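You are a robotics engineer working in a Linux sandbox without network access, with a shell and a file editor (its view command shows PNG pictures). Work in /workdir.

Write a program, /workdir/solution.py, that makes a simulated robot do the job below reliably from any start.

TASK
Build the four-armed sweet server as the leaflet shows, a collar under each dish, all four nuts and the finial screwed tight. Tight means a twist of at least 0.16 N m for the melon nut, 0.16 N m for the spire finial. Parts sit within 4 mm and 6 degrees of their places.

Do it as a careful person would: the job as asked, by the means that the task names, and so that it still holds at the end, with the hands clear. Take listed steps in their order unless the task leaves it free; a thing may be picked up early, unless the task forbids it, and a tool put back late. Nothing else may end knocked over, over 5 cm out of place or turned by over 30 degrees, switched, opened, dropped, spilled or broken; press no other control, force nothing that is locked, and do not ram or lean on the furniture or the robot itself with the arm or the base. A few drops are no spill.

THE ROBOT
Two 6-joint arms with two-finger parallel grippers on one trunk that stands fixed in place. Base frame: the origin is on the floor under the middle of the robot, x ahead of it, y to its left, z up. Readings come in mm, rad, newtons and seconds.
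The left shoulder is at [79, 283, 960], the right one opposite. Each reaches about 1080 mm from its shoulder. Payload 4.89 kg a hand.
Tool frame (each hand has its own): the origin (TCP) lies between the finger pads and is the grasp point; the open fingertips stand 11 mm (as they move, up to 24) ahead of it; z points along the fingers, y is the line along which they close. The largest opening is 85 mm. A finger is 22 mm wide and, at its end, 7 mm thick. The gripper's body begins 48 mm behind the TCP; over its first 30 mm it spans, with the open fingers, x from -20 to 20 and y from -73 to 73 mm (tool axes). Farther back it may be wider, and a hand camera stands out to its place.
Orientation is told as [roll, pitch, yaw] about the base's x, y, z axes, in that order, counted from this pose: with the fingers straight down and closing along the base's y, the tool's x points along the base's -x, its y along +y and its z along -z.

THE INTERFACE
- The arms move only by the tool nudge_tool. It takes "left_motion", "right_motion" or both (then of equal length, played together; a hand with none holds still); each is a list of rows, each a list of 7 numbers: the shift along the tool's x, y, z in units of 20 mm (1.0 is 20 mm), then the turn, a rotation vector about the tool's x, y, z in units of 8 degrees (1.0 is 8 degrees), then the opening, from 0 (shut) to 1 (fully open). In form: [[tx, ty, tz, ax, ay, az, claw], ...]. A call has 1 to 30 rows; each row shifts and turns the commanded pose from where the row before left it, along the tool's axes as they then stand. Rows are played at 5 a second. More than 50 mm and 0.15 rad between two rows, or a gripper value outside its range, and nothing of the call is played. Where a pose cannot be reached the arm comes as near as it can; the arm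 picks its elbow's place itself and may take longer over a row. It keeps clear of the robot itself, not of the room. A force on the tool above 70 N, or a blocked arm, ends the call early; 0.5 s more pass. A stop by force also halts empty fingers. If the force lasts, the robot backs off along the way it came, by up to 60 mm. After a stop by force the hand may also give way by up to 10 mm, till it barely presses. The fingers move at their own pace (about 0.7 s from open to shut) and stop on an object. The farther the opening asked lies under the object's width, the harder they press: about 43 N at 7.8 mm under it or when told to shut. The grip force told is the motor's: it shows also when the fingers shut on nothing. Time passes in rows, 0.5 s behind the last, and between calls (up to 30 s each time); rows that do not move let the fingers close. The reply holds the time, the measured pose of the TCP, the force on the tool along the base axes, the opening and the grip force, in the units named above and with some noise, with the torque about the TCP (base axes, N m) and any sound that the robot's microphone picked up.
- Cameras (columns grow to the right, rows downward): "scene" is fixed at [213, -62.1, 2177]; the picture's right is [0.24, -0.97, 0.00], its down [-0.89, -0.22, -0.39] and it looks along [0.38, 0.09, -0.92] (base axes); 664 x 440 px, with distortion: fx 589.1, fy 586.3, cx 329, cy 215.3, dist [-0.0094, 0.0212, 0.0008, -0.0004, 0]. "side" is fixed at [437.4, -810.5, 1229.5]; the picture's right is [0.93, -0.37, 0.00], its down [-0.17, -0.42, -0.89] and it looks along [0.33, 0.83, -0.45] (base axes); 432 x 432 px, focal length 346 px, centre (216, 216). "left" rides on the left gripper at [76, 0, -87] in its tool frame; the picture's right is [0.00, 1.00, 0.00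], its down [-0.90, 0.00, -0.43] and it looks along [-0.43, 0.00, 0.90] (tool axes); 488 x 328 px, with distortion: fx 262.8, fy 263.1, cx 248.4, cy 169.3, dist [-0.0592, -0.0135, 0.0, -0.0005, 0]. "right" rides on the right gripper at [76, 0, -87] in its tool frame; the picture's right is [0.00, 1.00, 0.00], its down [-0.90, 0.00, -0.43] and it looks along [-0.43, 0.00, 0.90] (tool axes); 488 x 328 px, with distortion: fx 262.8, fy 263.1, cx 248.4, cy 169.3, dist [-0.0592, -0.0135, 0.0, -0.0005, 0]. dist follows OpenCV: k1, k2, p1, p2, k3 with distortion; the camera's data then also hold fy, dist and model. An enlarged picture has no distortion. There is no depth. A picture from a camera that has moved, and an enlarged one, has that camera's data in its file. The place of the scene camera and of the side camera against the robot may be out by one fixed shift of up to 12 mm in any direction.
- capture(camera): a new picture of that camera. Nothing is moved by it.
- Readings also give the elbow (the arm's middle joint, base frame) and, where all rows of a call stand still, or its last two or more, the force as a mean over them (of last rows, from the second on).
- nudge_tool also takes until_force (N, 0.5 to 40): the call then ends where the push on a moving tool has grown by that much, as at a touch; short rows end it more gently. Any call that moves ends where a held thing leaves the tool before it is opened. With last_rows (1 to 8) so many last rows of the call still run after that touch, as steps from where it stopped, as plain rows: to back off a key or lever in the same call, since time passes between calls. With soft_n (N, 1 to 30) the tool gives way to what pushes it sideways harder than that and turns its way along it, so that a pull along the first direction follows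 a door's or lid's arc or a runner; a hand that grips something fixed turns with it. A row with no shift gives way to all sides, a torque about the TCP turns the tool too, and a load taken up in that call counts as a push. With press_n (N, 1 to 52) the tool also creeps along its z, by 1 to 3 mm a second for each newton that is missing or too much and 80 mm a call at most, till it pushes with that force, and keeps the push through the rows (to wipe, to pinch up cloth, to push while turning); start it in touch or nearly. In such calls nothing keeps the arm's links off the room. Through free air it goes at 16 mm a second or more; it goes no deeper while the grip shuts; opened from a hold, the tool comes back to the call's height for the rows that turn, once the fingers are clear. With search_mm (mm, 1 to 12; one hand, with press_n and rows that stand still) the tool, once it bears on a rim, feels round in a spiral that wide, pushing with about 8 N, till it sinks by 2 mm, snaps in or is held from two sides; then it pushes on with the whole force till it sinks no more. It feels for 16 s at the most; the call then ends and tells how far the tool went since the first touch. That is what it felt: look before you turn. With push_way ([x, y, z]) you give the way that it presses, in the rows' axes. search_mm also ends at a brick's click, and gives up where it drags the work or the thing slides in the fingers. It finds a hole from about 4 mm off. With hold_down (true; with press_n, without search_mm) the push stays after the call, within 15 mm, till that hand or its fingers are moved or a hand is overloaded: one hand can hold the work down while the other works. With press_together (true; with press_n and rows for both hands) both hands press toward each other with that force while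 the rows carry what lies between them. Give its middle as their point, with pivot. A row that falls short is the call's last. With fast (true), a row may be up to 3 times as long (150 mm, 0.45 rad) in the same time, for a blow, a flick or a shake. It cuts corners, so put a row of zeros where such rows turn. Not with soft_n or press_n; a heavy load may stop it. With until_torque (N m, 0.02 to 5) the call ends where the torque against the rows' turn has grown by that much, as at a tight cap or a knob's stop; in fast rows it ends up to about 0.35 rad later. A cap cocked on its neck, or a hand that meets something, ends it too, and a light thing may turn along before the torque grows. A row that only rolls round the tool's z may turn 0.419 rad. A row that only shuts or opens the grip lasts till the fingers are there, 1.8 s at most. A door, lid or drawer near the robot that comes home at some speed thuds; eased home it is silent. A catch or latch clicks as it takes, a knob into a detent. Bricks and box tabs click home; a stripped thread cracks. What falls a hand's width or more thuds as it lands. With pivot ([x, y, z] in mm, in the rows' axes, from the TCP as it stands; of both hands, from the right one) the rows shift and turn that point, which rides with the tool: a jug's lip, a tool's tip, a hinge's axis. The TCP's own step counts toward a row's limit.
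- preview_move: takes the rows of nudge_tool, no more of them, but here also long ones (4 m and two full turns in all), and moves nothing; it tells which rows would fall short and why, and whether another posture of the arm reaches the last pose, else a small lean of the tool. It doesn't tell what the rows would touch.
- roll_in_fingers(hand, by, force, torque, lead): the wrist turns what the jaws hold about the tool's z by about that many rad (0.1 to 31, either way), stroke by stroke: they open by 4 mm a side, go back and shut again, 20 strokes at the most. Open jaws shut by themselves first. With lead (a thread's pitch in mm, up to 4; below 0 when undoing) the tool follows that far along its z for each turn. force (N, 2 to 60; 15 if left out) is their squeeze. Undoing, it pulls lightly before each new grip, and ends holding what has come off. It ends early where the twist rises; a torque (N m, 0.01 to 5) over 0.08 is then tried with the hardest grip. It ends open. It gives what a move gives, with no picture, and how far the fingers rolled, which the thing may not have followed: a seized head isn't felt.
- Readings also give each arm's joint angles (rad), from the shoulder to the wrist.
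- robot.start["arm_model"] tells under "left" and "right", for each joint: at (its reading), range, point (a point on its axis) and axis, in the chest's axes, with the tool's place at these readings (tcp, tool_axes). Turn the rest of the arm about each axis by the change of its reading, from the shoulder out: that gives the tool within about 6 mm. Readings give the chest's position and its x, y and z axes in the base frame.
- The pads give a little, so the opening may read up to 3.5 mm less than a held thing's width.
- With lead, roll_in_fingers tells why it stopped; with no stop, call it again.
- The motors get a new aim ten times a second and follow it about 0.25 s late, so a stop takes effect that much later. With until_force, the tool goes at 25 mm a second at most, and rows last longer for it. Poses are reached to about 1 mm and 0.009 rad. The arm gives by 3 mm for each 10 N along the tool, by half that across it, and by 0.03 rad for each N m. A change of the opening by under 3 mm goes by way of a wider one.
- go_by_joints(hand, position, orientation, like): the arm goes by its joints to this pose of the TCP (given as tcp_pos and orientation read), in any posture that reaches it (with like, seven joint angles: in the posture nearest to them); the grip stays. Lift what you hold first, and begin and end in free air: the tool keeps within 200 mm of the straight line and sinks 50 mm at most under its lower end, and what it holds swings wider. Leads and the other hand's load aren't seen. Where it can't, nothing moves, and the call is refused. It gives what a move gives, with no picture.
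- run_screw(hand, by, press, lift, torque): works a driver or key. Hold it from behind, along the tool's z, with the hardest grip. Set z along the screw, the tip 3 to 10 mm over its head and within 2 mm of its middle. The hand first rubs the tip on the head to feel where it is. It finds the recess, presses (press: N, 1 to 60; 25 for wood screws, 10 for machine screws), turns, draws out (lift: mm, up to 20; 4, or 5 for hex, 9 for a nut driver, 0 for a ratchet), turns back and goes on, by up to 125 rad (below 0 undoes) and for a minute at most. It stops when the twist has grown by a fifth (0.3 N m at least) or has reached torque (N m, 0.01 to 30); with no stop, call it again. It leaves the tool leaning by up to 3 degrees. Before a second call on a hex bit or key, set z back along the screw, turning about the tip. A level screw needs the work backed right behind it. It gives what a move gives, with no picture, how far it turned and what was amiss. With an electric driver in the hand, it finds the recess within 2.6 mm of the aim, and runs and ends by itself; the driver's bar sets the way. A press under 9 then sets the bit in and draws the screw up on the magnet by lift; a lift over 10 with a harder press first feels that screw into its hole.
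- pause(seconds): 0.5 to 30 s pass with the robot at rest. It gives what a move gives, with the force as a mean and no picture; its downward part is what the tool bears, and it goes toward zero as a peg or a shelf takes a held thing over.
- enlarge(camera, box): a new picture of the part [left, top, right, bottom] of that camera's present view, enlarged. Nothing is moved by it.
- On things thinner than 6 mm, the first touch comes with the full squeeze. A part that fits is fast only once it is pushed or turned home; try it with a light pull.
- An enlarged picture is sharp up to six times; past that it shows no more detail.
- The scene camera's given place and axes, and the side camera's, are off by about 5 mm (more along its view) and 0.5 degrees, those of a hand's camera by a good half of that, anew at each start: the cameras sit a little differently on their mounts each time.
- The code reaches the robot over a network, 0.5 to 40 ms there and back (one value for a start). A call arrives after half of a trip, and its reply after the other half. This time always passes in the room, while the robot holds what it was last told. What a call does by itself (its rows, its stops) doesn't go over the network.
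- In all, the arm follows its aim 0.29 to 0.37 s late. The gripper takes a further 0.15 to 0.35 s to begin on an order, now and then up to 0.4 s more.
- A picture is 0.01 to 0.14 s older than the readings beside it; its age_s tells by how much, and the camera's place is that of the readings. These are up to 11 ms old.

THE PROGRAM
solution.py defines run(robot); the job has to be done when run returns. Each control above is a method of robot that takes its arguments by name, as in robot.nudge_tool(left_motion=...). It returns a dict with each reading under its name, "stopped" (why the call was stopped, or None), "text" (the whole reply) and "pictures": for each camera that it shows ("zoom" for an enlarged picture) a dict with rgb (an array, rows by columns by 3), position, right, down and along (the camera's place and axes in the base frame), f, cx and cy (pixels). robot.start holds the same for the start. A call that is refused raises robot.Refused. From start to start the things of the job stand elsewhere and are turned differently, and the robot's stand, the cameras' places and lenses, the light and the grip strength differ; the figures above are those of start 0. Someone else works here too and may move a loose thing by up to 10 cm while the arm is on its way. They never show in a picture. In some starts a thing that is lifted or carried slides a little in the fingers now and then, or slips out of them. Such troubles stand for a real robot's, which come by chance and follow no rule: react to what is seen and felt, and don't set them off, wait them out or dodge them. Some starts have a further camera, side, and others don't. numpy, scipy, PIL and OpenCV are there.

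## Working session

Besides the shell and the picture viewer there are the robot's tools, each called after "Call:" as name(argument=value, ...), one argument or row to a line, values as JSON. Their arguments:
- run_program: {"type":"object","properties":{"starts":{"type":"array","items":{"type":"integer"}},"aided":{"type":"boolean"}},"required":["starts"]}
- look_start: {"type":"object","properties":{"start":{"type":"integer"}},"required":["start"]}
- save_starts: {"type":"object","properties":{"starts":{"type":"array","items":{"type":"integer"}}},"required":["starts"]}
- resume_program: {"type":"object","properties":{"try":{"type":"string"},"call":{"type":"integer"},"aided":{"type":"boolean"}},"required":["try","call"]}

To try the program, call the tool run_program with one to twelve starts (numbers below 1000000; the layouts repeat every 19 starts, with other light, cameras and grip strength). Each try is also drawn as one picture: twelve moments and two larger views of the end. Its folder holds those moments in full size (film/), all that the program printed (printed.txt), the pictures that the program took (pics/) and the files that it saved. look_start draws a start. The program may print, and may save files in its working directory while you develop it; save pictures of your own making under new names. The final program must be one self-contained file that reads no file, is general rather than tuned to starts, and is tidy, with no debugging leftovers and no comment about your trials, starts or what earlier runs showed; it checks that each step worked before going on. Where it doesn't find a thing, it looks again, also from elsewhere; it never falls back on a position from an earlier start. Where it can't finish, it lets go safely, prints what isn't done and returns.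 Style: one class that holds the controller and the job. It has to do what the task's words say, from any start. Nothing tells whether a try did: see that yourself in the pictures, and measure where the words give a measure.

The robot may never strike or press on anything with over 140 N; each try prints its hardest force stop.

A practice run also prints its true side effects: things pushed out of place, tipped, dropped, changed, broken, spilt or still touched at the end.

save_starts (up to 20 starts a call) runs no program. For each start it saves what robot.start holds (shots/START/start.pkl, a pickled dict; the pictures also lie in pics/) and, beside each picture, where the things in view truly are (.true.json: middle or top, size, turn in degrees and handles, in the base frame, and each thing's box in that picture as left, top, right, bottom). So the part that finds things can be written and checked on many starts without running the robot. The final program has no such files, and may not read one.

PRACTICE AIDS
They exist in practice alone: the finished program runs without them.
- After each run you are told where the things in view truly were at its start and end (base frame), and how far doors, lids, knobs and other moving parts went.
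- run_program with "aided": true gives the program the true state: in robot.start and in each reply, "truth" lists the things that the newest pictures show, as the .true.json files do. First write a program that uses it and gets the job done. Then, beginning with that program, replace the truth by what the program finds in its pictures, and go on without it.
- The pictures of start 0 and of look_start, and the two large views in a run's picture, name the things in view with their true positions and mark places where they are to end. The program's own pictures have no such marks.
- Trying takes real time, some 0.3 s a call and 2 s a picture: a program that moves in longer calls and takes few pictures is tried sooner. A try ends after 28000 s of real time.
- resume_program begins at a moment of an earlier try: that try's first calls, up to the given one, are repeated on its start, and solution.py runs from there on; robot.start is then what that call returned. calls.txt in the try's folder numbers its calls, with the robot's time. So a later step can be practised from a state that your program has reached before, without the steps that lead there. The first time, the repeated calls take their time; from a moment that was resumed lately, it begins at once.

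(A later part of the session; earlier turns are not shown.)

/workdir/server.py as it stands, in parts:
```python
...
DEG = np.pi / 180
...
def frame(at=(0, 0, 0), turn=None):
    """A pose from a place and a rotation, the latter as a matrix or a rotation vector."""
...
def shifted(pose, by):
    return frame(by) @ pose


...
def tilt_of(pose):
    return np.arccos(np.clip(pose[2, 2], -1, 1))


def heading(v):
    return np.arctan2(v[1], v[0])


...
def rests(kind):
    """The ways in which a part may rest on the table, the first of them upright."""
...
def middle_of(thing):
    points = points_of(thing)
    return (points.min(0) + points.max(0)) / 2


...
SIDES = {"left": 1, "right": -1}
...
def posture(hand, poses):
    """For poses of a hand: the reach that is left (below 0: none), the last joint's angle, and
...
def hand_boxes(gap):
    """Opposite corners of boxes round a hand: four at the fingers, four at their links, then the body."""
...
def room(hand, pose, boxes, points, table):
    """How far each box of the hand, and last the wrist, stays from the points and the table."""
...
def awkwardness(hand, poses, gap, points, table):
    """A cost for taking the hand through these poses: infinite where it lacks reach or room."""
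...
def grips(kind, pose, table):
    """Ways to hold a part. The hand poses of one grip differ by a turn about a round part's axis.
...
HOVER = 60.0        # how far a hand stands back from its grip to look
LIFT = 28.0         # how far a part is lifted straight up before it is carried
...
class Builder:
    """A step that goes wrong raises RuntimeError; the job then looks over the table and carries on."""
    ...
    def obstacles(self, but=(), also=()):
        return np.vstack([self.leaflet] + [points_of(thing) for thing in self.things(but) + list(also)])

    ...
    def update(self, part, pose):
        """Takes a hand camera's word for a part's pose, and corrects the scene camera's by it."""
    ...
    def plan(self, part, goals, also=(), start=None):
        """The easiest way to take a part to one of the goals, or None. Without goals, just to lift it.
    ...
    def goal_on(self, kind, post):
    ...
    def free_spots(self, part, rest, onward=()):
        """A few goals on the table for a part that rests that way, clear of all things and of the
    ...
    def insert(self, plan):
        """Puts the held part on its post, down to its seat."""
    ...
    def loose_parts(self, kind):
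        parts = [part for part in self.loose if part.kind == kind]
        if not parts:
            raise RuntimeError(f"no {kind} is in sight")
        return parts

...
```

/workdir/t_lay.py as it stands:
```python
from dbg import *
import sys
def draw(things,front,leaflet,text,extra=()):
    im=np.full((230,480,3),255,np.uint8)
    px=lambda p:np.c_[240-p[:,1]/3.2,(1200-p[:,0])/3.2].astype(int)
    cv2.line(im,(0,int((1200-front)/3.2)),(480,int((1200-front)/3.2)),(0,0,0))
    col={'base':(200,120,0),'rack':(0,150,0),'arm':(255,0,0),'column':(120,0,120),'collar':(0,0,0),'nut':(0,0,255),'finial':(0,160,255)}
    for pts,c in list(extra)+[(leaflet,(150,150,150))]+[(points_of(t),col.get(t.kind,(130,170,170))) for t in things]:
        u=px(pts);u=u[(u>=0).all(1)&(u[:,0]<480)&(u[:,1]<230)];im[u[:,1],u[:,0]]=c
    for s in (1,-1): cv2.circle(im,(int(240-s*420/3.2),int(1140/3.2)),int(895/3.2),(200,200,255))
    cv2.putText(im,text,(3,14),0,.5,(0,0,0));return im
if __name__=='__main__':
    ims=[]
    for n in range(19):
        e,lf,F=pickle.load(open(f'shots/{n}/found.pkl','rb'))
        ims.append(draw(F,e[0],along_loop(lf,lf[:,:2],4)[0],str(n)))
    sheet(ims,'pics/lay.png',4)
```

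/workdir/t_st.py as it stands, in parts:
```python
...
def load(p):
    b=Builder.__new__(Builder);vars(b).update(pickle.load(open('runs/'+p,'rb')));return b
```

```bash
cd /workdir; grep -v "^  #\|^== " runs/036_start53/log.txt | grep -v "twist\|sunk\|home" | cut -c1-110 | awk 'NR>20' | head -70; cat t_show.py; ls runs/036_start53/state*
```

```text
  fit21 #87 attempt base 0.79 d [3.   1.82 0.02] w [-0.  -0.   3.2]
  fit22 #90 attempt small dish 0.84 d [ 0.04  0.3  -0.23] w [-0.  0.  0.]
  fit23 #97 measure_grip small dish 0.72 d [ 0.24 -0.3  -1.52] w [-1.5 -0.4 -1. ]
  fit24 #103 attempt small dish 0.82 d [-0.43 -1.06 -0.68] w [-0.  0. -0.]
  fit25 #106 attempt collar 0.98 d [-0.63 -0.64 -0.05] w [ 0.  0. -0.]
  fit26 #113 measure_grip collar 0.96 d [ 0.54 -0.3  -0.4 ] w [-0.2  0.1 -0. ]
  fit27 #119 attempt collar 0.98 d [ 0.55 -0.86 -0.01] w [ 0.  0. -0.]
  fit28 #122 attempt base 0.85 d [ 0.13  0.44 -0.  ] w [-0.  -0.   0.8]
  fit29 #129 attempt base 0.88 d [ 0.43  1.05 -0.17] w [ 0.   0.  -2.4]
  fit30 #135 attempt base 0.85 d [ 0.25  0.45 -0.02] w [ 0.   0.  -0.2]
  fit31 #141 attempt base 0.90 d [ 0.55  0.62 -0.18] w [ 0.   0.  -1.7]
  fit32 #146 attempt arm 0.90 d [ 1.54 -0.66 -0.73] w [ 0.2 -0.3  0.1]
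  fit33 #156 measure_post base 0.80 d [-0.21 -0.76  0.24] w [ 0.  -0.1 -0.3]
  fit34 #157 measure_grip arm 0.94 d [ 0.14 -0.45 -1.08] w [ 0.1 -0.1 -0.1]
  fit35 #184 measure_grip arm 0.91 d [ 0.25 -0.09 -0.12] w [-0.6 -1.4 -0.2]
  fit36 #187 measure_grip arm 0.88 d [-0.05  0.08  0.13] w [-0.2 -0.1  0.1]
  fit37 #190 measure_grip arm 0.89 d [ 0.   -0.06  0.22] w [ 0.1 -0.2 -0.1]
  fit38 #198 measure_post base 0.79 d [-0.04 -0.02  0.04] w [ 0.  -0.   0.1]
  fit39 #199 measure_grip arm 0.96 d [-0.24 -0.02 -0.05] w [ 0.8  0.8 -0. ]
  fit40 #216 measure_grip arm 0.90 d [ 0.27  0.04 -0.01] w [-0.6 -0.7  0. ]
  fit41 #219 check_seat arm 0.93 d [-0.64 -0.27 -1.71] w [ 0.8 -1.6 -0.5]
!! seat arm 0.93 [-0.04 -0.46 -0.25] 1.9
** arm on 2 right #219 wall 401
  fit42 #222 attempt arm 0.73 d [ 0.44 -4.71 -3.09] w [1.2 0.8 0.6]
  fit43 #231 measure_grip arm 0.71 d [-0.22 -0.07 -0.52] w [ 0.1 -1.3  0.2]
  fit44 #237 attempt arm 0.75 d [-0.14  0.07 -0.83] w [-0.1  1.3 -0. ]
  fit45 #240 attempt arm 0.85 d [-0.1  -0.62 -0.82] w [ 0.2 -0.8  0.6]
  fit46 #248 measure_grip arm 0.86 d [-0.7  -0.08  1.13] w [-0.5  0.2 -0.3]
  fit47 #254 attempt arm 0.80 d [ 0.29 -0.05 -0.76] w [ 0.6 -0.1  0.4]
  fit48 #258 attempt arm 0.95 d [-0.14  0.34  0.28] w [-0.  -0.5 -0.1]
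  fit49 #269 measure_post base 0.77 d [ 0.32 -0.08  0.34] w [-0.  0.  0.]
  fit50 #270 measure_grip arm 0.86 d [ 0.18 -0.19 -0.89] w [-0.  -1.1  0.1]
  fit51 #286 measure_grip arm 0.92 d [ 0.01  0.29 -0.  ] w [-0.  -0.1  0.3]
  fit52 #289 check_seat arm 0.93 d [-0.26 -0.71 -1.69] w [ 1.8  0.2 -0. ]
!! seat arm 0.93 [-0.29 -0.16 -0.19] 1.8
** arm on 3 right #289 wall 538
  fit53 #292 attempt arm 0.89 d [ 2.96  0.28 -1.27] w [ 0.7 -0.4  0.1]
  fit54 #299 measure_grip arm 0.90 d [0.31 0.12 0.05] w [-0.8  0.   0.5]
  fit55 #305 attempt arm 0.89 d [-0.63 -0.22 -1.85] w [0.8 0.2 0. ]
  fit56 #308 attempt arm 0.95 d [-0.73  0.36  0.63] w [-0.6 -0.2  0. ]
  fit57 #318 measure_post base 0.89 d [-0.12  0.34 -0.41] w [ 0.   0.  -0.6]
  fit58 #319 measure_grip arm 0.89 d [-0.18  0.02 -0.58] w [ 0.7 -0.5  0. ]
  fit59 #333 measure_grip arm 0.90 d [-0.01 -0.3   0.09] w [-0.3  0.  -0.3]
  fit60 #336 check_seat arm 0.90 d [-0.43  1.03 -0.73] w [-1.2  0.2  0.6]
!! seat arm 0.9 [0.01 0.8  0.18] 1.2
** arm on 1 right #336 wall 615
act>mount>
!! Setback: no arm can be brought to the server
act>mount>
!! Setback: no arm can be brought to the server
act>mount>
!! Setback: no arm can be brought to the server
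act>mount>
!! Setback: no arm can be brought to the server
act>mount>
!! Setback: no arm can be brought to the server
act>mount>
!! Setback: no arm can be brought to the server
act>mount>
!! Setback: no arm can be brought to the server
act>mount>
!! Setback: no arm can be brought to the server
act>mount>
!! Setback: no arm can be brought to the server
act>mount>
!! Setback: no arm can be brought to the server
!! Not done, still to be mounted: 1 x arm, 1 x column, 4 x collar, 4 x small dish, 4 x nut, 1 x collar, 1 x la
from t_lay import *
ims=[]
for n in sys.argv[1:]:
    b=Builder.__new__(Builder);vars(b).update(pickle.load(open(f'/tmp/dry{n}.pkl' if n.isdigit() else 'runs/'+n,'rb')))
    ims.append(cv2.resize(draw(b.things(),b.front,b.leaflet,n),None,fx=2,fy=2))
sheet(ims,'pics/lay.png',1)
runs/036_start53/state_103.pkl
runs/036_start53/state_119.pkl
runs/036_start53/state_129.pkl
runs/036_start53/state_141.pkl
runs/036_start53/state_20.pkl
runs/036_start53/state_219.pkl
runs/036_start53/state_237.pkl
runs/036_start53/state_254.pkl
runs/036_start53/state_289.pkl
runs/036_start53/state_305.pkl
runs/036_start53/state_336.pkl
runs/036_start53/state_354.pkl
runs/036_start53/state_370.pkl
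runs/036_start53/state_386.pkl
runs/036_start53/state_402.pkl
runs/036_start53/state_418.pkl
runs/036_start53/state_434.pkl
runs/036_start53/state_450.pkl
runs/036_start53/state_466.pkl
runs/036_start53/state_482.pkl
runs/036_start53/state_51.pkl
runs/036_start53/state_84.pkl
```

```bash
cd /workdir; cat > /tmp/a.py <<'E'
import sys;sys.path.insert(0,'/workdir')
from dbg import *
import time
np.set_printoptions(precision=1,suppress=True,linewidth=200)
b=Builder.__new__(Builder);vars(b).update(pickle.load(open('runs/036_start53/state_336.pkl','rb')))
p=b.loose_parts('arm')[0];print(p.pose,middle_of(p))
pts=b.obstacles([p])
for g in grips('arm',p.pose,b.table):
    q=g.poses[0];s=posture('right',np.array([q,shifted(q,Z*LIFT),q@frame(Z*HOVER)])).slack
    if s.min()>-25:
        print(round(g.cost,1),g.firm,round(tilt_of(q)/DEG),s,posture('right',q).roll.round(2),room('right',q,hand_boxes(g.width+9),pts,b.table))
t=time.time();pl=b.plan(p,[]);print(pl and pl.cost,time.time()-t)
goals=[b.goal_on('arm',0)]
sp=b.free_spots(p,rests('arm')[0],goals);print(len(sp),[s.poses[0][:2,3].round() for s in sp],[len(s.poses) for s in sp])
for s in sp[:20]:
    print(s.poses[0][:2,3].round(),bool(b.plan(p,[s])),sum(bool(b.plan(p,goals,start=q)) for q in s.poses[::2]))
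E
python /tmp/a.py; python t_show.py 036_start53/state_336.pkl
```

```text
[[   0.4   -0.9   -0.   918.9]
 [   0.9    0.4   -0.  -737.5]
 [   0.    -0.     1.   741.3]
 [   0.     0.     0.     1. ]] [ 936.5 -693.2  766.5]
0.0 True 0 [8.8 6.1 2.1] -1.68 [17.7 17.8 23.7 23.8 25.  25.  25.  25.  25.  25.  25.  25. ]
0.0 True 0 [8.8 6.1 2.1] 1.46 [17.8 17.7 23.8 23.7 25.  25.  25.  25.  25.  25.  25.  25. ]
4.0 False 2 [ 4.1  1.3 -3. ] -0.05 [10.4 22.2 10.2 25.  25.  25.  25.  25.  25.  25.  25.  25. ]
0.4 True 7 [7.2 4.5 0. ] -1.64 [17.7 17.8 23.7 23.8 25.  25.  25.  25.  25.  25.  25.  25. ]
0.4 True 7 [9.4 6.7 2.7] 1.43 [17.8 17.7 23.8 23.7 25.  25.  25.  25.  25.  25.  25.  25. ]
0.4 True 7 [9.4 6.7 2.7] -1.71 [17.7 17.8 23.7 23.8 25.  25.  25.  25.  25.  25.  25.  25. ]
0.4 True 7 [7.2 4.5 0. ] 1.5 [17.8 17.7 23.8 23.7 25.  25.  25.  25.  25.  25.  25.  25. ]
4.4 False 7 [34.7 32.2 35.7] -0.05 [11.3 22.2 10.5 25.  25.  25.  25.  25.  25.  25.  25.  25. ]
0.7 True 14 [ 4.7  2.2 -3. ] -1.61 [17.7 17.8 23.5 23.7 25.  25.  25.  25.  25.  25.  25.  25. ]
0.7 True 14 [9.2 6.5 2.2] 1.39 [17.8 17.7 23.7 23.5 25.  25.  25.  25.  25.  25.  25.  25. ]
0.7 True 14 [9.2 6.5 2.2] -1.75 [17.7 17.8 23.5 23.7 25.  25.  25.  25.  25.  25.  25.  25. ]
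0.7 True 14 [ 4.7  2.2 -3. ] 1.53 [17.8 17.7 23.7 23.5 25.  25.  25.  25.  25.  25.  25.  25. ]
4.7 False 14 [63.6 61.7 73.1] -0.05 [12.  22.2 10.8 25.  25.  25.  25.  25.  25.  25.  25.  25. ]
1.2 True 22 [ 1.  -1.2 -7.7] -1.57 [17.7 17.8 23.3 23.4 25.  25.  25.  25.  25.  25.  25.  25. ]
1.2 True 22 [7.7 5.3 0.2] 1.34 [17.8 17.7 23.4 23.3 25.  25.  25.  25.  25.  25.  25.  25. ]
1.2 True 22 [7.7 5.3 0.2] -1.8 [17.7 17.8 23.3 23.4 25.  25.  25.  25.  25.  25.  25.  25. ]
1.2 True 22 [ 1.  -1.2 -7.7] 1.57 [17.8 17.7 23.4 23.3 25.  25.  25.  25.  25.  25.  25.  25. ]
5.2 False 22 [ 93.6  92.5 113. ] -0.04 [13.  22.1 11.2 25.  25.  25.  25.  25.  25.  25.  25.  25. ]
1.6 True 30 [ -3.7  -5.4 -13.5] -1.53 [17.7 17.8 22.9 23.  25.  25.  25.  25.  25.  25.  25.  25. ]
1.6 True 30 [ 5.   2.9 -3.5] 1.29 [17.8 17.7 23.  22.9 25.  25.  25.  25.  25.  25.  25.  25. ]
1.6 True 30 [ 5.   2.9 -3.5] -1.85 [17.7 17.8 22.9 23.  25.  25.  25.  25.  25.  25.  25.  25. ]
1.6 True 30 [ -3.7  -5.4 -13.5] 1.61 [17.8 17.7 23.  22.9 25.  25.  25.  25.  25.  25.  25.  25. ]
5.6 False 30 [119.1 119.  148.5] -0.03 [14.6 22.1 11.5 25.  25.  25.  25.  25.  25.  25.  25.  25. ]
2.0 True 38 [ -9.2 -10.3 -20.4] -1.49 [17.7 17.8 22.4 22.5 25.  25.  25.  25.  25.  25.  25.  25. ]
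2.0 True 38 [ 0.8 -0.9 -8.9] 1.22 [17.8 17.7 22.5 22.4 25.  25.  25.  25.  25.  25.  25.  25. ]
2.0 True 38 [ 0.8 -0.9 -8.9] -1.92 [17.7 17.8 22.4 22.5 25.  25.  25.  25.  25.  25.  25.  25. ]
2.0 True 38 [ -9.2 -10.3 -20.4] 1.65 [17.8 17.7 22.5 22.4 25.  25.  25.  25.  25.  25.  25.  25. ]
6.0 False 38 [140.9 142.1 179.7] -0.03 [14.9 22.  11.2 25.  23.3 25.  25.  25.  25.  25.  25.  25. ]
2.4 True 46 [ -5.   -6.2 -16.5] 1.14 [17.8 17.7 22.  21.8 25.  25.  25.  25.  25.  25.  25.  25. ]
2.4 True 46 [ -5.   -6.2 -16.5] -2.0 [17.7 17.8 21.8 22.  25.  25.  25.  25.  25.  25.  25.  25. ]
6.4 False 46 [156.  158.7 203.3] -0.02 [15.1 22.  11.1 25.  20.3 25.  25.  25.  25.  25.   9.  25. ]
6.8 False 53 [163.2 167.2 180.9] -0.01 [15.1 21.9 11.  25.  17.5 25.  25.  25.  25.  25.   0.  19.1]
5.50714898122215 0.04658317565917969
20 [array([ 857., -704.]), array([ 809., -728.]), array([ 881., -512.]), array([ 821., -668.]), array([ 869., -644.]), array([ 869., -638.]), array([ 869., -308.]), array([ 605., -584.]), array([ 677., -548.]), array([ 869., -248.]), array([ 617., -380.]), array([ 821., -284.]), array([ 881., -452.]), array([ 763., -762.]), array([ 715., -534.]), array([ 869., -188.]), array([ 833., -344.]), array([ 869., -583.]), array([ 881., -368.]), array([ 725., -488.])] [24, 24, 24, 14, 13, 10, 24, 22, 14, 24, 24, 24, 12, 7, 12, 24, 12, 6, 11, 11]
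[ 857. -704.] True 0
[ 809. -728.] True 0
[ 881. -512.] True 0
[ 821. -668.] True 0
[ 869. -644.] True 0
[ 869. -638.] True 0
[ 869. -308.] True 0
[ 605. -584.] True 0
[ 677. -548.] True 0
[ 869. -248.] True 0
[ 617. -380.] True 0
[ 821. -284.] True 0
[ 881. -452.] True 0
[ 763. -762.] True 0
[ 715. -534.] True 0
[ 869. -188.] True 0
[ 833. -344.] True 0
[ 869. -583.] True 0
[ 881. -368.] True 0
[ 725. -488.] True 0
```

View /workdir/pics/lay.png

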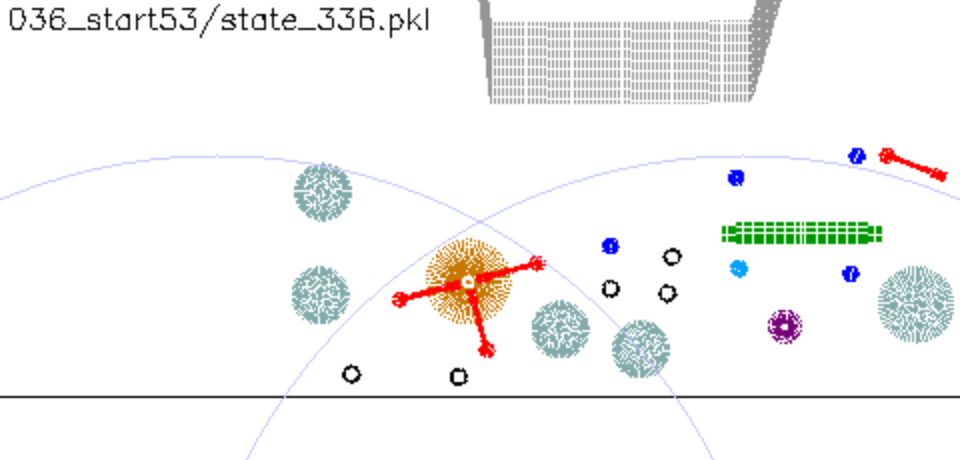

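```bash
cd /workdir; cat > /tmp/a.py <<'E'
import sys;sys.path.insert(0,'/workdir')
from dbg import *
import time
np.set_printoptions(precision=0,suppress=True,linewidth=200)
b=Builder.__new__(Builder);vars(b).update(pickle.load(open('runs/036_start53/state_336.pkl','rb')))
p=b.loose_parts('arm')[0]
pts=b.obstacles([p]);goal=b.goal_on('arm',0);print(goal.poses[0][:3,3])
for h in SIDES:
  for g in grips('arm',goal.poses[0],b.table):
    if g.firm and g.cost<1.7:
        q=g.poses[0];P=[q,shifted(q,Z*goal.rise),q@frame(Z*HOVER)];s=posture(h,np.array(P))
        print(h,round(g.cost,1),round(heading(q[:3,0])/DEG),np.round(q[:2,2]*10),s.slack,s.roll[0].round(2),room(h,q,hand_boxes(g.width+9),pts,b.table),round(awkwardness(h,P,g.width+9,pts,b.table),1))
E
python /tmp/a.py
```

```text
[769.  24. 785.]
left 0.0 14 [-0.  0.] [83. 77. 72.] 0.57 [11. 11. 13. 13. 25. 25. 25. 25. 25. 14.  0. 25.] inf
left 0.0 -166 [-0.  0.] [83. 77. 72.] -2.57 [11. 11. 13. 13. 25. 25. 25. 25. 25. 14.  0. 25.] inf
left 0.4 14 [1. 0.] [57. 52. 41.] 0.55 [10. 10. 13. 13. 25. 25. 25. 25. 25. 25.  5. 25.] 2.0
left 0.4 -166 [-1. -0.] [106. 101. 101.] -2.55 [12. 12. 14. 14. 25. 25. 23. 23. 21.  2.  0. 25.] inf
left 0.4 14 [-1. -0.] [106. 101. 101.] 0.59 [12. 12. 14. 14. 25. 25. 23. 23. 21.  2.  0. 25.] inf
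left 0.4 -166 [1. 0.] [57. 52. 41.] -2.59 [10. 10. 13. 13. 25. 25. 25. 25. 25. 25. 11. 25.] 1.4
left 0.7 14 [2. 1.] [31. 26.  9.] 0.52 [ 9.  9. 14. 14. 25. 25. 25. 25. 25. 25. 15. 25.] 2.6
left 0.7 -166 [-2. -1.] [129. 124. 130.] -2.54 [13. 13. 15. 14. 25. 25. 13. 12. 10.  0.  0. 25.] inf
left 0.7 14 [-2. -1.] [129. 124. 130.] 0.6 [13. 13. 14. 15. 25. 25. 12. 13. 10.  0.  0. 25.] inf
left 0.7 -166 [2. 1.] [31. 26.  9.] -2.62 [ 9.  9. 14. 14. 25. 25. 25. 25. 25. 25. 25. 25.] 2.4
left 1.2 14 [4. 1.] [  1.  -5. -27.] 0.48 [ 9.  9. 15. 16. 25. 25. 25. 25. 25. 25. 25. 25.] inf
left 1.2 -166 [-4. -1.] [152. 149. 160.] -2.54 [13. 13. 15. 15. 22. 22.  8.  8.  0.  0.  0. 25.] inf
left 1.2 14 [-4. -1.] [152. 149. 160.] 0.61 [13. 13. 15. 15. 22. 22.  8.  8.  0.  0.  0. 25.] inf
left 1.2 -166 [4. 1.] [  1.  -5. -27.] -2.66 [ 9.  9. 16. 15. 25. 25. 25. 25. 25. 25. 25. 25.] inf
left 1.6 14 [5. 1.] [-30. -35. -63.] 0.44 [11. 11. 17. 18. 25. 25. 25. 25. 25. 25. 25. 25.] inf
left 1.6 -166 [-5. -1.] [172. 170. 187.] -2.54 [13. 13. 15. 15. 18. 17.  8.  8.  0.  0.  0. 25.] inf
left 1.6 14 [-5. -1.] [172. 170. 187.] 0.6 [13. 13. 15. 15. 17. 18.  8.  8.  0.  0.  0. 25.] inf
left 1.6 -166 [5. 1.] [-30. -35. -63.] -2.7 [11. 11. 18. 17. 25. 25. 25. 25. 25. 25. 25. 25.] inf
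right 0.0 14 [-0.  0.] [51. 45. 40.] 0.14 [11. 11. 13. 13. 25. 25. 25. 25. 25. 14.  0. 25.] inf
right 0.0 -166 [-0.  0.] [-13. -13. -13.] -3.0 [11. 11. 13. 13. 25. 25. 25. 25. 25. 14.  0. 25.] inf
right 0.4 14 [1. 0.] [19. 13.  1.] 0.13 [10. 10. 13. 13. 25. 25. 25. 25. 25. 25.  5. 25.] inf
right 0.4 -166 [-1. -0.] [-10. -10. -10.] -3.0 [12. 12. 14. 14. 25. 25. 23. 23. 21.  2.  0. 25.] inf
right 0.4 14 [-1. -0.] [81. 76. 78.] 0.14 [12. 12. 14. 14. 25. 25. 23. 23. 21.  2.  0. 25.] inf
right 0.4 -166 [1. 0.] [-16. -16. -17.] -3.01 [10. 10. 13. 13. 25. 25. 25. 25. 25. 25. 11. 25.] inf
right 0.7 14 [2. 1.] [-14. -20. -39.] 0.13 [ 9.  9. 14. 14. 25. 25. 25. 25. 25. 25. 15. 25.] inf
right 0.7 -166 [-2. -1.] [-9. -9. -7.] -3.0 [13. 13. 15. 14. 25. 25. 13. 12. 10.  0.  0. 25.] inf
right 0.7 14 [-2. -1.] [111. 106. 115.] 0.15 [13. 13. 14. 15. 25. 25. 12. 13. 10.  0.  0. 25.] inf
right 0.7 -166 [2. 1.] [-21. -21. -39.] -3.01 [ 9.  9. 14. 14. 25. 25. 25. 25. 25. 25. 25. 25.] inf
right 1.2 14 [4. 1.] [-52. -57. -83.] 0.12 [ 9.  9. 15. 16. 25. 25. 25. 25. 25. 25. 25. 25.] inf
right 1.2 -166 [-4. -1.] [-9. -9. -7.] -3.0 [13. 13. 15. 15. 22. 22.  8.  8.  0.  0.  0. 25.] inf
right 1.2 14 [-4. -1.] [141. 138. 156.] 0.15 [13. 13. 15. 15. 22. 22.  8.  8.  0.  0.  0. 25.] inf
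right 1.2 -166 [4. 1.] [-52. -57. -83.] -3.02 [ 9.  9. 16. 15. 25. 25. 25. 25. 25. 25. 25. 25.] inf
right 1.6 14 [5. 1.] [ -89.  -94. -126.] 0.11 [11. 11. 17. 18. 25. 25. 25. 25. 25. 25. 25. 25.] inf
right 1.6 -166 [-5. -1.] [-11. -11.  -8.] -3.0 [13. 13. 15. 15. 18. 17.  8.  8.  0.  0.  0. 25.] inf
right 1.6 14 [-5. -1.] [168. 166. 192.] 0.14 [13. 13. 15. 15. 17. 18.  8.  8.  0.  0.  0. 25.] inf
right 1.6 -166 [5. 1.] [ -89.  -94. -126.] -3.04 [11. 11. 18. 17. 25. 25. 25. 25. 25. 25. 25. 25.] inf
```

```bash
cd /workdir/runs; for s in 23 44 47 53; do echo "== $s"; grep -h "^!! home\|^\*\*" 036_start$s/log.txt | awk '/home/{printf "%s/%s ",$3,$4;next}{print "->",$2,$3,$4,$5,$6,$7}' | tr '\n' ';' ; echo; done; awk '/fit34 /,/fit41 /' 036_start53/log.txt | cut -c1-130
```

```text
== 23
4/-0.2 -> arm on 2 left #128 wall;4/-0.1 -> arm on 3 right #164 wall;4/0.3 -> arm on 1 right #207 wall;4/0.5 -> arm on 0 right #255 wall;4/0.4 -> column on 4 right #283 wall;4/0.1 -> collar on 2 right #308 wall;4/-0.1 -> collar on 3 left #335 wall;4/-0.7 -> collar on 1 left #363 wall;4/-0.3 -> collar on 0 left #391 wall;4/-1.8 -> small dish on 1 left #415;4/-1.6 -> small dish on 2 left #442;4/-2.9 -> small dish on 3 left #466;4/-2.0 -> small dish on 0 left #493;-> nut on 2 right #558 wall;-> nut on 3 right #620 wall;-> nut on 1 right #690 wall;-> nut on 0 left #771 wall;4/0.2 -> collar on 4 left #799 wall;4/-1.1 -> large dish on 4 right #825;-> finial on 4 right #1159 wall;
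== 44
4/0.6 -> arm on 2 right #167 wall;4/0.1 -> arm on 3 right #223 wall;4/11.7 7/10.5 10/9.6 4/-1.8 -> arm on 1 right #315 wall;4/7.5 7/-0.9 -> arm on 0 left #390 wall;4/0.4 -> column on 4 right #418 wall;4/-0.4 -> collar on 2 left #455 wall;4/-2.0 -> collar on 0 left #483 wall;4/-1.3 -> collar on 3 left #511 wall;4/-0.2 -> collar on 1 left #539 wall;4/-1.4 -> small dish on 2 right #568;4/-1.4 -> small dish on 0 left #597;4/-2.9 -> small dish on 3 left #624;4/-2.8 -> small dish on 1 left #648;-> nut on 0 left #710 wall;-> nut on 2 right #776 wall;-> nut on 3 right #842 wall;-> nut on 1 right #923 wall;4/0.8 -> collar on 4 left #950 wall;4/5.8 7/-2.5 -> large dish on 4 right #979;-> finial on 4 right #1139 wall;
== 47
4/8.2 7/8.7 10/9.5 4/10.0 4/-0.7 -> arm on 0 right #433 wall;4/0.2 -> arm on 2 right #467 wall;4/1.2 -> arm on 1 right #496 wall;4/0.1 -> arm on 3 right #543 wall;4/0.7 -> column on 4 right #573 wall;4/-0.1 -> collar on 1 left #600 wall;4/0.4 -> collar on 2 right #627 wall;4/-0.3 -> collar on 0 left #654 wall;4/-0.3 -> collar on 3 left #682 wall;4/-0.8 -> small dish on 2 right #711;4/-1.0 -> small dish on 1 left #740;4/-1.3 -> small dish on 0 left #767;4/-1.7 -> small dish on 3 left #794;-> nut on 2 right #905 wall;-> nut on 3 right #966 wall;-> nut on 1 right #1161 wall;-> nut on 0 right #1399 wall;4/0.1 -> collar on 4 left #1429 wall;4/-0.4 -> large dish on 4 right #1459;
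== 53
4/18.3 7/17.7 10/5.3 4/0.0 -> arm on 2 right #219 wall;4/-0.5 -> arm on 3 right #289 wall;4/0.2 -> arm on 1 right #336 wall;
  fit34 #157 measure_grip arm 0.94 d [ 0.14 -0.45 -1.08] w [ 0.1 -0.1 -0.1]
  #158 nudg r t263 w318 [694.9   4.  956.4] F[-0.3 -0.1 -0.3] g10.4 travel<line_up 
  #159 go_b r t264 w319 [693.8   3.3 957.5] F[-1.2 -0.8 -1.5] g10.4 travel<line_up 
  #160 nudg r t267 w323 [694.3   4.6 890.3] F[-0.6 -0.2 -1.4] g10.4 travel<line_up 
  #161 go_b r t268 w324 [693.8   3.8 892.3] F[ 0.5 -0.9 -0.9] g10.4 travel<line_up 
  #162 nudg r t269 w325 [692.5   3.5 859.5] F[ 1.2  0.1 -1.3] g10.4 travel<line_up 
  #163 go_b r t269 w326 [693.9   4.  859.4] F[ 0.7 -0.1 -0.3] g10.4 travel<line_up 
  #164 go_b r t270 w327 [694.1   3.9 850.1] F[ 0.2  0.4 -1.2] g10.4 settle<thread_on 
  #165 go_b r t271 w328 [694.1   3.9 850.1] F[-0.4  0.7 -1.3] g10.4 settle<thread_on 
  #166 go_b r t272 w329 [693.9   4.  846.7] F[-0.3 -0.2 -1. ] g10.4 thread_on<insert 
  #167 go_b r t273 w330 [693.5   3.9 846.2] F[-1.4 -0.3  1.8] g10.4 thread_on<insert 
  #168 go_b r t274 w331 [694.4   3.6 849.2] F[ 0.  -0.5 -1.6] g10.4 settle<thread_on 
  #169 go_b r t274 w332 [695.1   4.7 850.1] F[ 0.3 -0.1 -1.7] g10.4 settle<thread_on 
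  #170 go_b r t275 w333 [695.3   3.4 850.6] F[ 0.7  0.1 -0.8] g10.4 settle<thread_on 
  #171 go_b r t276 w334 [694.6   4.  849.8] F[ 1.4  0.2 -1.2] g10.4 settle<thread_on 
  #172 go_b r t277 w335 [694.8   3.9 847.2] F[ 0.6  0.  -1.1] g10.4 thread_on<insert 
  #173 go_b r t278 w337 [694.5   3.9 846.9] F[-1.8 -0.7  2.5] g10.4 thread_on<insert 
  #174 go_b r t279 w338 [694.    5.2 849.5] F[ 0.   0.3 -1.3] g10.4 settle<thread_on 
  #175 go_b r t279 w339 [694.9   5.1 850.1] F[-0.2 -0.2 -1.4] g10.4 settle<thread_on 
  #176 go_b r t280 w341 [693.7   4.3 849.8] F[-0.1 -0.1 -2.2] g10.4 settle<thread_on 
  #177 go_b r t281 w342 [694.1   5.4 850.2] F[-0.3 -0.1 -0.1] g10.4 settle<thread_on 
  #178 go_b r t282 w343 [694.    5.3 846.8] F[-1.2 -0.2  0.4] g10.4 thread_on<insert 
  #179 go_b r t283 w344 [694.    5.2 846.7] F[-4.1 -0.6  4. ] g10.4 thread_on<insert 
  #180 go_b r t284 w345 [693.3   4.4 845.6] F[-1.6 -0.1  1.2] g10.4 thread_on<insert 
  #181 go_b r t284 w346 [693.    4.3 845.2] F[-1.2 -0.5  2.7] g10.4 thread_on<insert 
  #182 nudg r t286 w347 [693.1   4.2 845.1] F[-1.7 -2.  -1.1] g10.4 push_home<insert stopped in row 3 (right hand): TOUCH
  #183 nudg r t287 w349 [692.6   4.1 844.7] F[-0.9 -0.2 -0.4] g10.4 touch_down<push_home stopped in row 3 (right hand): TOUCH
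  fit35 #184 measure_grip arm 0.91 d [ 0.25 -0.09 -0.12] w [-0.6 -1.4 -0.2]
!! home 4 18.3 [-0.9 -0.2 -0.4]
  #185 go_b r t288 w351 [692.6   4.1 844.7] F[-0.2  0.2  0.1] g10.4 push_home<insert 
  #186 nudg r t289 w353 [692.    3.8 843.7] F[-0.7 -1.2 -1. ] g10.4 touch_down<push_home stopped in row 6 (right hand): TOUCH
  fit36 #187 measure_grip arm 0.88 d [-0.05  0.08  0.13] w [-0.2 -0.1  0.1]
!! home 7 17.7 [-0.7 -1.2 -1. ]
  #188 go_b r t290 w355 [692.1   3.8 843.8] F[-1.6 -1.  -0.2] g10.4 push_home<insert 
  #189 nudg r t295 w361 [692.2   3.6 830.9] F[-1.   0.1  0.1] g10.4 touch_down<push_home stopped in row 19 (right hand): TOUCH
  fit37 #190 measure_grip arm 0.89 d [ 0.   -0.06  0.22] w [ 0.1 -0.2 -0.1]
!! home 10 5.3 [-1.   0.1  0.1]
  #191 go_b r t296 w363 [692.2   3.6 830.9] F[ 0.7  0.3 -0.4] g10.4 push_home<insert 
  #192 nudg r t298 w365 [692.2   3.8 859.6] F[ 0.3 -1.1 -1.4] g10.4 insert<mount 
  #193 nudg r t300 w369 [729.5  74.9 906.3] F[ 0.  -0.2 -1.4] g10.4 travel<measure_post 
  #194 go_b r t301 w370 [729.2  74.1 906.1] F[-0.3  0.4 -2.1] g10.4 travel<measure_post 
  #196 nudg r t304 w374 [763.9 -66.1 871.3] F[-0.1  0.5 -0.8] g10.4 travel<measure_post 
  #197 go_b r t305 w374 [764.3 -66.4 871.1] F[ 0.1 -0.3 -1.8] g10.4 travel<measure_post 
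  fit38 #198 measure_post base 0.79 d [-0.04 -0.02  0.04] w [ 0.  -0.   0.1]
  fit39 #199 measure_grip arm 0.96 d [-0.24 -0.02 -0.05] w [ 0.8  0.8 -0. ]
  #200 nudg r t308 w380 [693.    5.4 957.4] F[-0.3 -1.  -1.5] g10.4 travel<line_up 
  #201 go_b r t309 w381 [693.8   4.3 957.9] F[ 0.3  0.2 -1.4] g10.4 travel<line_up 
  #202 nudg r t312 w384 [693.8   3.3 892.4] F[ 0.   0.6 -2. ] g10.4 travel<line_up 
  #203 go_b r t313 w385 [694.    3.4 892.2] F[ 0.6  0.2 -1.1] g10.4 travel<line_up 
  #204 nudg r t314 w386 [694.1   4.1 859.4] F[ 0.4  0.  -1.2] g10.4 travel<line_up 
  #205 go_b r t314 w387 [694.2   4.  859.5] F[ 0.  -0.3 -1.9] g10.4 travel<line_up 
  #206 go_b r t315 w388 [694.1   4.  850.2] F[-0.3 -0.3 -0.5] g10.4 settle<thread_on 
  #207 go_b r t316 w388 [693.4   4.7 849.2] F[-0.4  1.3 -0.6] g10.4 settle<thread_on 
  #208 go_b r t317 w389 [694.3   3.1 849.6] F[-0.4 -0.1 -0.1] g10.4 settle<thread_on 
  #209 go_b r t318 w390 [693.2   3.5 849.4] F[ 0.5 -0.1 -2.1] g10.4 settle<thread_on 
  #210 go_b r t319 w391 [693.5   4.4 847. ] F[-0.8 -0.7 -1.5] g10.4 thread_on<insert 
  #211 go_b r t320 w392 [693.5   4.4 845.5] F[-2.6 -1.3  0.6] g10.4 thread_on<insert 
  #212 go_b r t320 w393 [693.1   4.3 845. ] F[-2.8 -1.4  4. ] g10.4 thread_on<insert 
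  #213 go_b r t321 w393 [692.5   3.5 842.3] F[-0.3  0.5 -0.6] g10.4 thread_on<insert 
  #214 nudg r t323 w395 [692.9   3.4 832.7] F[ 0.2 -0.2 -1.5] g10.4 push_home<insert 
  #215 nudg r t325 w398 [692.9   3.6 826.6] F[-0.7 -0.6  0.2] g10.4 touch_down<push_home stopped in row 10 (right hand): TOUCH
  fit40 #216 measure_grip arm 0.90 d [ 0.27  0.04 -0.01] w [-0.6 -0.7  0. ]
!! home 4 0.0 [-0.7 -0.6  0.2]
  #217 nudg r t327 w400 [692.5   2.6 826.6] F[-0.7  0.6  0.1] g17.9 set_fingers<let_go 
  #218 nudg r t328 w400 [685.5   2.  885.7] F[0.6 0.5 0.1] g17.9 let_go<insert 
  fit41 #219 check_seat arm 0.93 d [-0.64 -0.27 -1.71] w [ 0.8 -1.6 -0.5]
```

```bash
cd /workdir/runs; python - <<'E'
import re,glob,numpy as np
np.set_printoptions(precision=1,suppress=True)
B={'036_start23':(716,36),'036_start44':(715,101),'036_start47':(661,-55),'036_start53':(749,19)}
for f,c in B.items():
    first=None;n=0;fresh=False
    for l in open(f+'/log.txt'):
        m=re.match(r'\s+#\d+ (\w+) (\w) t\d+ w\d+ \[(.*?)\] F\[(.*?)\] g\S+ (\S+)',l)
        if 'measure_post' in l and 'fit' in l: first=None;fresh=True;n=0
        if m:
            p=np.array(m[3].split(),float)
            if m[5]=='settle<thread_on' and fresh: first=p
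            if m[5]=='thread_on<insert': fresh=False
            n+=m[5] in('thread_on<insert','settle<thread_on')
            if m[5]=='touch_down<push_home': last=p;F=np.array(m[4].split(),float)
        if l.startswith('** ') and first is not None:
            u=first[:2]-c;u/=np.linalg.norm(u);d=(last-first)[:2]
            print(f[-2:],l[3:22].strip(),'calls',n,'radial %.1f tang %.1f'%(d@u,d@[-u[1],u[0]]),'xy',d,'F',F)
E
```

```text
23 arm on 2 left #128 calls 9 radial 1.4 tang 0.2 xy [-1.4 -0.1] F [-0.3 -0.3  0.8]
23 arm on 3 right #164 calls 8 radial -0.0 tang 0.4 xy [0.4 0. ] F [ 0.5 -0.6 -0.8]
23 arm on 1 right #207 calls 19 radial 2.2 tang 0.5 xy [-0.3  2.2] F [ 1.5 -0.1  0. ]
23 arm on 0 right #255 calls 8 radial 0.3 tang 0.2 xy [0.3 0.2] F [ 1.5 -0.1 -0.7]
23 column on 4 right # calls 7 radial -0.5 tang 0.0 xy [0.5 0.2] F [-1.2  0.  -2.2]
23 collar on 2 right # calls 4 radial -0.1 tang -0.1 xy [0.1 0.1] F [0.5 0.1 0.7]
23 collar on 3 left #3 calls 4 radial -0.6 tang 0.1 xy [0.1 0.6] F [ 0.4 -0.8  1.4]
23 collar on 1 left #3 calls 7 radial -0.2 tang -0.5 xy [ 0.5 -0.2] F [-0.1  0.3  0.3]
23 collar on 0 left #3 calls 7 radial 0.1 tang 1.2 xy [0.2 1.2] F [-0.5  0.2  1.5]
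23 small dish on 1 lef calls 4 radial 0.0 tang -0.5 xy [0.5 0. ] F [ 0.1 -0.5  1. ]
23 small dish on 2 lef calls 7 radial 0.4 tang -0.8 xy [0.  0.9] F [ 0.9 -0.3  0.7]
23 small dish on 3 lef calls 4 radial 0.2 tang 0.7 xy [ 0.6 -0.4] F [0.6 0.3 2. ]
23 small dish on 0 lef calls 7 radial 0.8 tang -0.8 xy [ 1.  -0.5] F [-0.8  0.2  3.4]
23 collar on 4 left #7 calls 7 radial -0.9 tang 0.2 xy [-0.9 -0.1] F [ 0.2 -0.8  1.5]
23 large dish on 4 rig calls 4 radial 0.6 tang -0.5 xy [-0.3 -0.7] F [0.6 0.5 0.1]
44 arm on 2 right #167 calls 7 radial 0.7 tang -0.7 xy [-1.   0.3] F [-0.2  0.2  0.6]
44 arm on 3 right #223 calls 14 radial 1.1 tang -1.0 xy [-0.3 -1.4] F [ 0.2 -0.3  1. ]
44 arm on 1 right #315 calls 7 radial 1.8 tang 0.5 xy [-1.3  1.4] F [ 0.5 -1.2 -0.1]
44 arm on 0 left #390 calls 8 radial 0.9 tang -0.1 xy [0.8 0.4] F [ 0.5 -0.2  1.2]
44 column on 4 right # calls 5 radial 0.4 tang 0.6 xy [-0.6 -0.4] F [-0.8  0.3 -2.7]
44 collar on 2 left #4 calls 4 radial 0.6 tang -0.6 xy [-0.8  0.2] F [0.4 0.6 1.5]
44 collar on 0 left #4 calls 7 radial 0.3 tang 0.6 xy [0.  0.7] F [-0.2  0.4  3.1]
44 collar on 3 left #5 calls 7 radial -0.9 tang 0.6 xy [0.1 1.1] F [ 0.2 -0.8  1. ]
44 collar on 1 left #5 calls 7 radial 0.3 tang 1.0 xy [-1.  -0.2] F [ 0.2 -0.1 -0.1]
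44 small dish on 2 rig calls 7 radial 0.8 tang 0.0 xy [-0.5 -0.6] F [-0.6  0.1  1.3]
44 small dish on 0 lef calls 7 radial -1.1 tang 1.2 xy [-1.6  0. ] F [-0.7  0.   2.6]
44 small dish on 3 lef calls 7 radial 0.4 tang 0.2 xy [ 0.3 -0.3] F [-0.1  0.4  3.5]
44 small dish on 1 lef calls 4 radial -0.0 tang -0.3 xy [0.3 0.1] F [ 0.5 -1.6  2.1]
44 collar on 4 left #9 calls 4 radial -0.1 tang -0.5 xy [0.2 0.5] F [-0.1 -0.4  0.7]
44 large dish on 4 rig calls 4 radial 1.8 tang 1.8 xy [ 2.2 -1.3] F [-0.6 -1.1  2.5]
47 arm on 0 right #433 calls 19 radial 2.8 tang 1.5 xy [1.2 2.9] F [-0.8  0.2 -0.9]
47 arm on 2 right #467 calls 8 radial 1.2 tang 0.8 xy [-0.4 -1.4] F [-1.1  1.   0.5]
47 arm on 1 right #496 calls 7 radial -0.0 tang 0.1 xy [-0.1 -0.1] F [-0.2  0.2  0.5]
47 arm on 3 right #543 calls 4 radial 0.2 tang 0.4 xy [0.4 0.1] F [-0.5 -0.3  0.8]
47 column on 4 right # calls 7 radial -1.1 tang -0.5 xy [0.9 0.8] F [ 0.   0.6 -2.8]
47 collar on 1 left #6 calls 4 radial 0.9 tang -0.5 xy [-0.2  1. ] F [ 0.  -0.7  0.5]
47 collar on 2 right # calls 4 radial -0.9 tang 0.8 xy [1.2 0. ] F [ 0.3 -0.1  1.9]
47 collar on 0 left #6 calls 4 radial -0.0 tang -0.6 xy [ 0.4 -0.5] F [0.3 0.4 0.6]
47 collar on 3 left #6 calls 7 radial -0.1 tang 0.2 xy [0.1 0.2] F [-0.4 -0.6  1.3]
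47 small dish on 2 rig calls 7 radial 0.4 tang -1.7 xy [-0.9  1.5] F [-0.3 -1.3 -0.1]
47 small dish on 1 lef calls 7 radial 0.0 tang 0.6 xy [-0.3 -0.5] F [-0.4 -0.5  0.3]
47 small dish on 0 lef calls 7 radial 0.5 tang 0.5 xy [-0.1  0.7] F [-0.7  0.   1.6]
47 small dish on 3 lef calls 7 radial -0.5 tang -0.2 xy [-0.3  0.4] F [ 0.  -0.2  0.5]
47 collar on 4 left #1 calls 7 radial 0.3 tang 1.0 xy [-0.8 -0.7] F [ 0.9 -0.5  0.9]
47 large dish on 4 rig calls 7 radial 0.6 tang -1.6 xy [-1.6 -0.6] F [-0.1  0.8 -0.2]
53 arm on 2 right #219 calls 8 radial 0.3 tang -0.2 xy [-0.3  0.1] F [-0.7 -0.6  0.2]
53 arm on 3 right #289 calls 7 radial -0.5 tang 0.3 xy [0.2 0.6] F [0.5 0.2 0.3]
53 arm on 1 right #336 calls 5 radial 0.6 tang 0.7 xy [-0.8  0.4] F [0.5 0.5 0.5]
```

```bash
cd /workdir/runs; python - <<'E'
import re,glob,numpy as np,collections
D=collections.defaultdict(list)
for f in sorted(glob.glob('02[3-9]_start*/log.txt')+glob.glob('03[0-6]_start*/log.txt')):
    last=None
    for l in open(f):
        m=re.match(r'\s+fit(\d+) #(\d+) (\w+) (\D+) ([\d.]+) d',l)
        if m:
            who=m[3].replace('attempt','locate');k=m[4].replace('finial','nut').replace('small ','').replace('large ','')
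            e=(float(m[5]),f[:3]+'/'+f[9:-8]+':'+m[1])
            if last==(m[2],who): D[who,k][-1]=max(D[who,k][-1],e)
            else: D[who,k].append(e)
            last=(m[2],who)
for k,v in sorted(D.items()):
    v.sort();print(k,len(v),'med',v[len(v)//2][0],' '.join(f'{a}({b})' for a,b in v[:6]))
E
```

```text
('calibrate', 'collar') 113 med 0.98 0.0(035/25:3) 0.0(035/25:4) 0.9(035/28:17) 0.9(035/28:18) 0.91(035/28:12) 0.91(035/28:14)
('calibrate', 'column') 20 med 0.95 0.67(036/44:11) 0.8(036/44:14) 0.82(036/44:19) 0.85(035/25:18) 0.87(035/25:23) 0.89(036/44:17)
('calibrate', 'nut') 30 med 0.83 0.46(035/22:11) 0.69(036/23:10) 0.71(035/22:15) 0.72(035/22:20) 0.76(035/22:13) 0.76(036/23:19)
('check_seat', 'arm') 22 med 0.9 0.81(035/34:75) 0.84(035/25:74) 0.84(036/44:56) 0.84(036/47:63) 0.88(036/44:35) 0.88(036/44:43)
('check_seat', 'collar') 16 med 0.96 0.9(036/47:83) 0.92(036/23:107) 0.92(036/47:163) 0.94(036/47:79) 0.95(033/0:24) 0.95(036/23:53)
('check_seat', 'column') 3 med 0.85 0.82(036/23:49) 0.85(036/47:75) 0.87(036/44:73)
('check_seat', 'dish') 16 med 0.83 0.65(036/47:99) 0.74(033/0:30) 0.77(036/23:69) 0.77(036/47:95) 0.8(036/47:107) 0.82(036/23:73)
('check_seat', 'nut') 19 med 0.93 0.88(033/0:5) 0.89(036/47:116) 0.9(033/0:35) 0.9(036/47:159) 0.91(036/23:103) 0.91(036/23:128)
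('locate', 'arm') 109 med 0.89 0.39(036/47:47) 0.64(035/34:66) 0.69(035/34:64) 0.7(036/44:59) 0.71(023/0:6) 0.73(036/53:42)
('locate', 'base') 34 med 0.88 0.79(035/34:29) 0.79(036/53:21) 0.81(035/34:28) 0.82(035/34:21) 0.82(036/47:27) 0.82(036/47:40)
('locate', 'collar') 24 med 0.96 0.94(036/47:84) 0.95(026/0:21) 0.95(036/44:82) 0.96(026/0:18) 0.96(026/0:27) 0.96(033/0:21)
('locate', 'column') 4 med 0.98 0.97(036/23:46) 0.97(036/44:70) 0.98(026/0:15) 0.99(036/47:72)
('locate', 'dish') 29 med 0.8 0.72(027/0:11) 0.76(027/0:14) 0.76(036/47:100) 0.77(026/0:34) 0.78(027/0:5) 0.78(035/25:28)
('locate', 'nut') 56 med 0.84 0.0(029/0:2) 0.43(036/47:46) 0.46(036/47:41) 0.64(028/0:1) 0.7(036/47:171) 0.76(036/47:175)
('measure_grip', 'arm') 125 med 0.88 0.24(036/47:39) 0.3(023/0:19) 0.31(036/47:38) 0.4(036/47:34) 0.41(036/47:37) 0.42(036/47:35)
('measure_grip', 'collar') 22 med 0.94 0.88(036/47:82) 0.9(026/0:20) 0.9(036/44:130) 0.91(036/47:162) 0.92(026/0:23) 0.92(033/0:23)
('measure_grip', 'column') 4 med 0.96 0.94(036/23:48) 0.95(036/47:74) 0.96(026/0:17) 0.96(036/44:72)
('measure_grip', 'dish') 26 med 0.72 0.32(026/0:36) 0.55(033/0:27) 0.6(033/0:29) 0.61(036/23:110) 0.64(036/44:104) 0.65(027/0:7)
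('measure_grip', 'nut') 39 med 0.91 0.68(036/47:45) 0.83(036/23:94) 0.86(033/0:34) 0.86(036/44:126) 0.87(026/0:32) 0.88(033/0:19)
('measure_post', 'arm') 16 med 0.98 0.84(026/0:28) 0.94(026/0:22) 0.96(036/44:87) 0.97(036/44:75) 0.97(036/47:89) 0.98(036/23:51)
('measure_post', 'base') 69 med 0.78 0.61(023/0:8) 0.65(023/0:18) 0.67(035/34:101) 0.68(023/0:14) 0.69(035/34:95) 0.69(036/47:68)
('measure_post', 'collar') 22 med 0.96 0.32(026/0:35) 0.85(033/0:26) 0.88(033/0:28) 0.91(036/47:165) 0.92(027/0:9) 0.92(036/47:97)
('measure_post', 'column') 4 med 0.95 0.85(036/44:129) 0.89(036/47:161) 0.95(033/0:22) 0.95(036/23:105)
('measure_post', 'dish') 32 med 0.87 0.73(033/0:8) 0.77(033/0:33) 0.82(036/44:108) 0.83(036/23:114) 0.83(036/47:145) 0.84(033/0:13)
```

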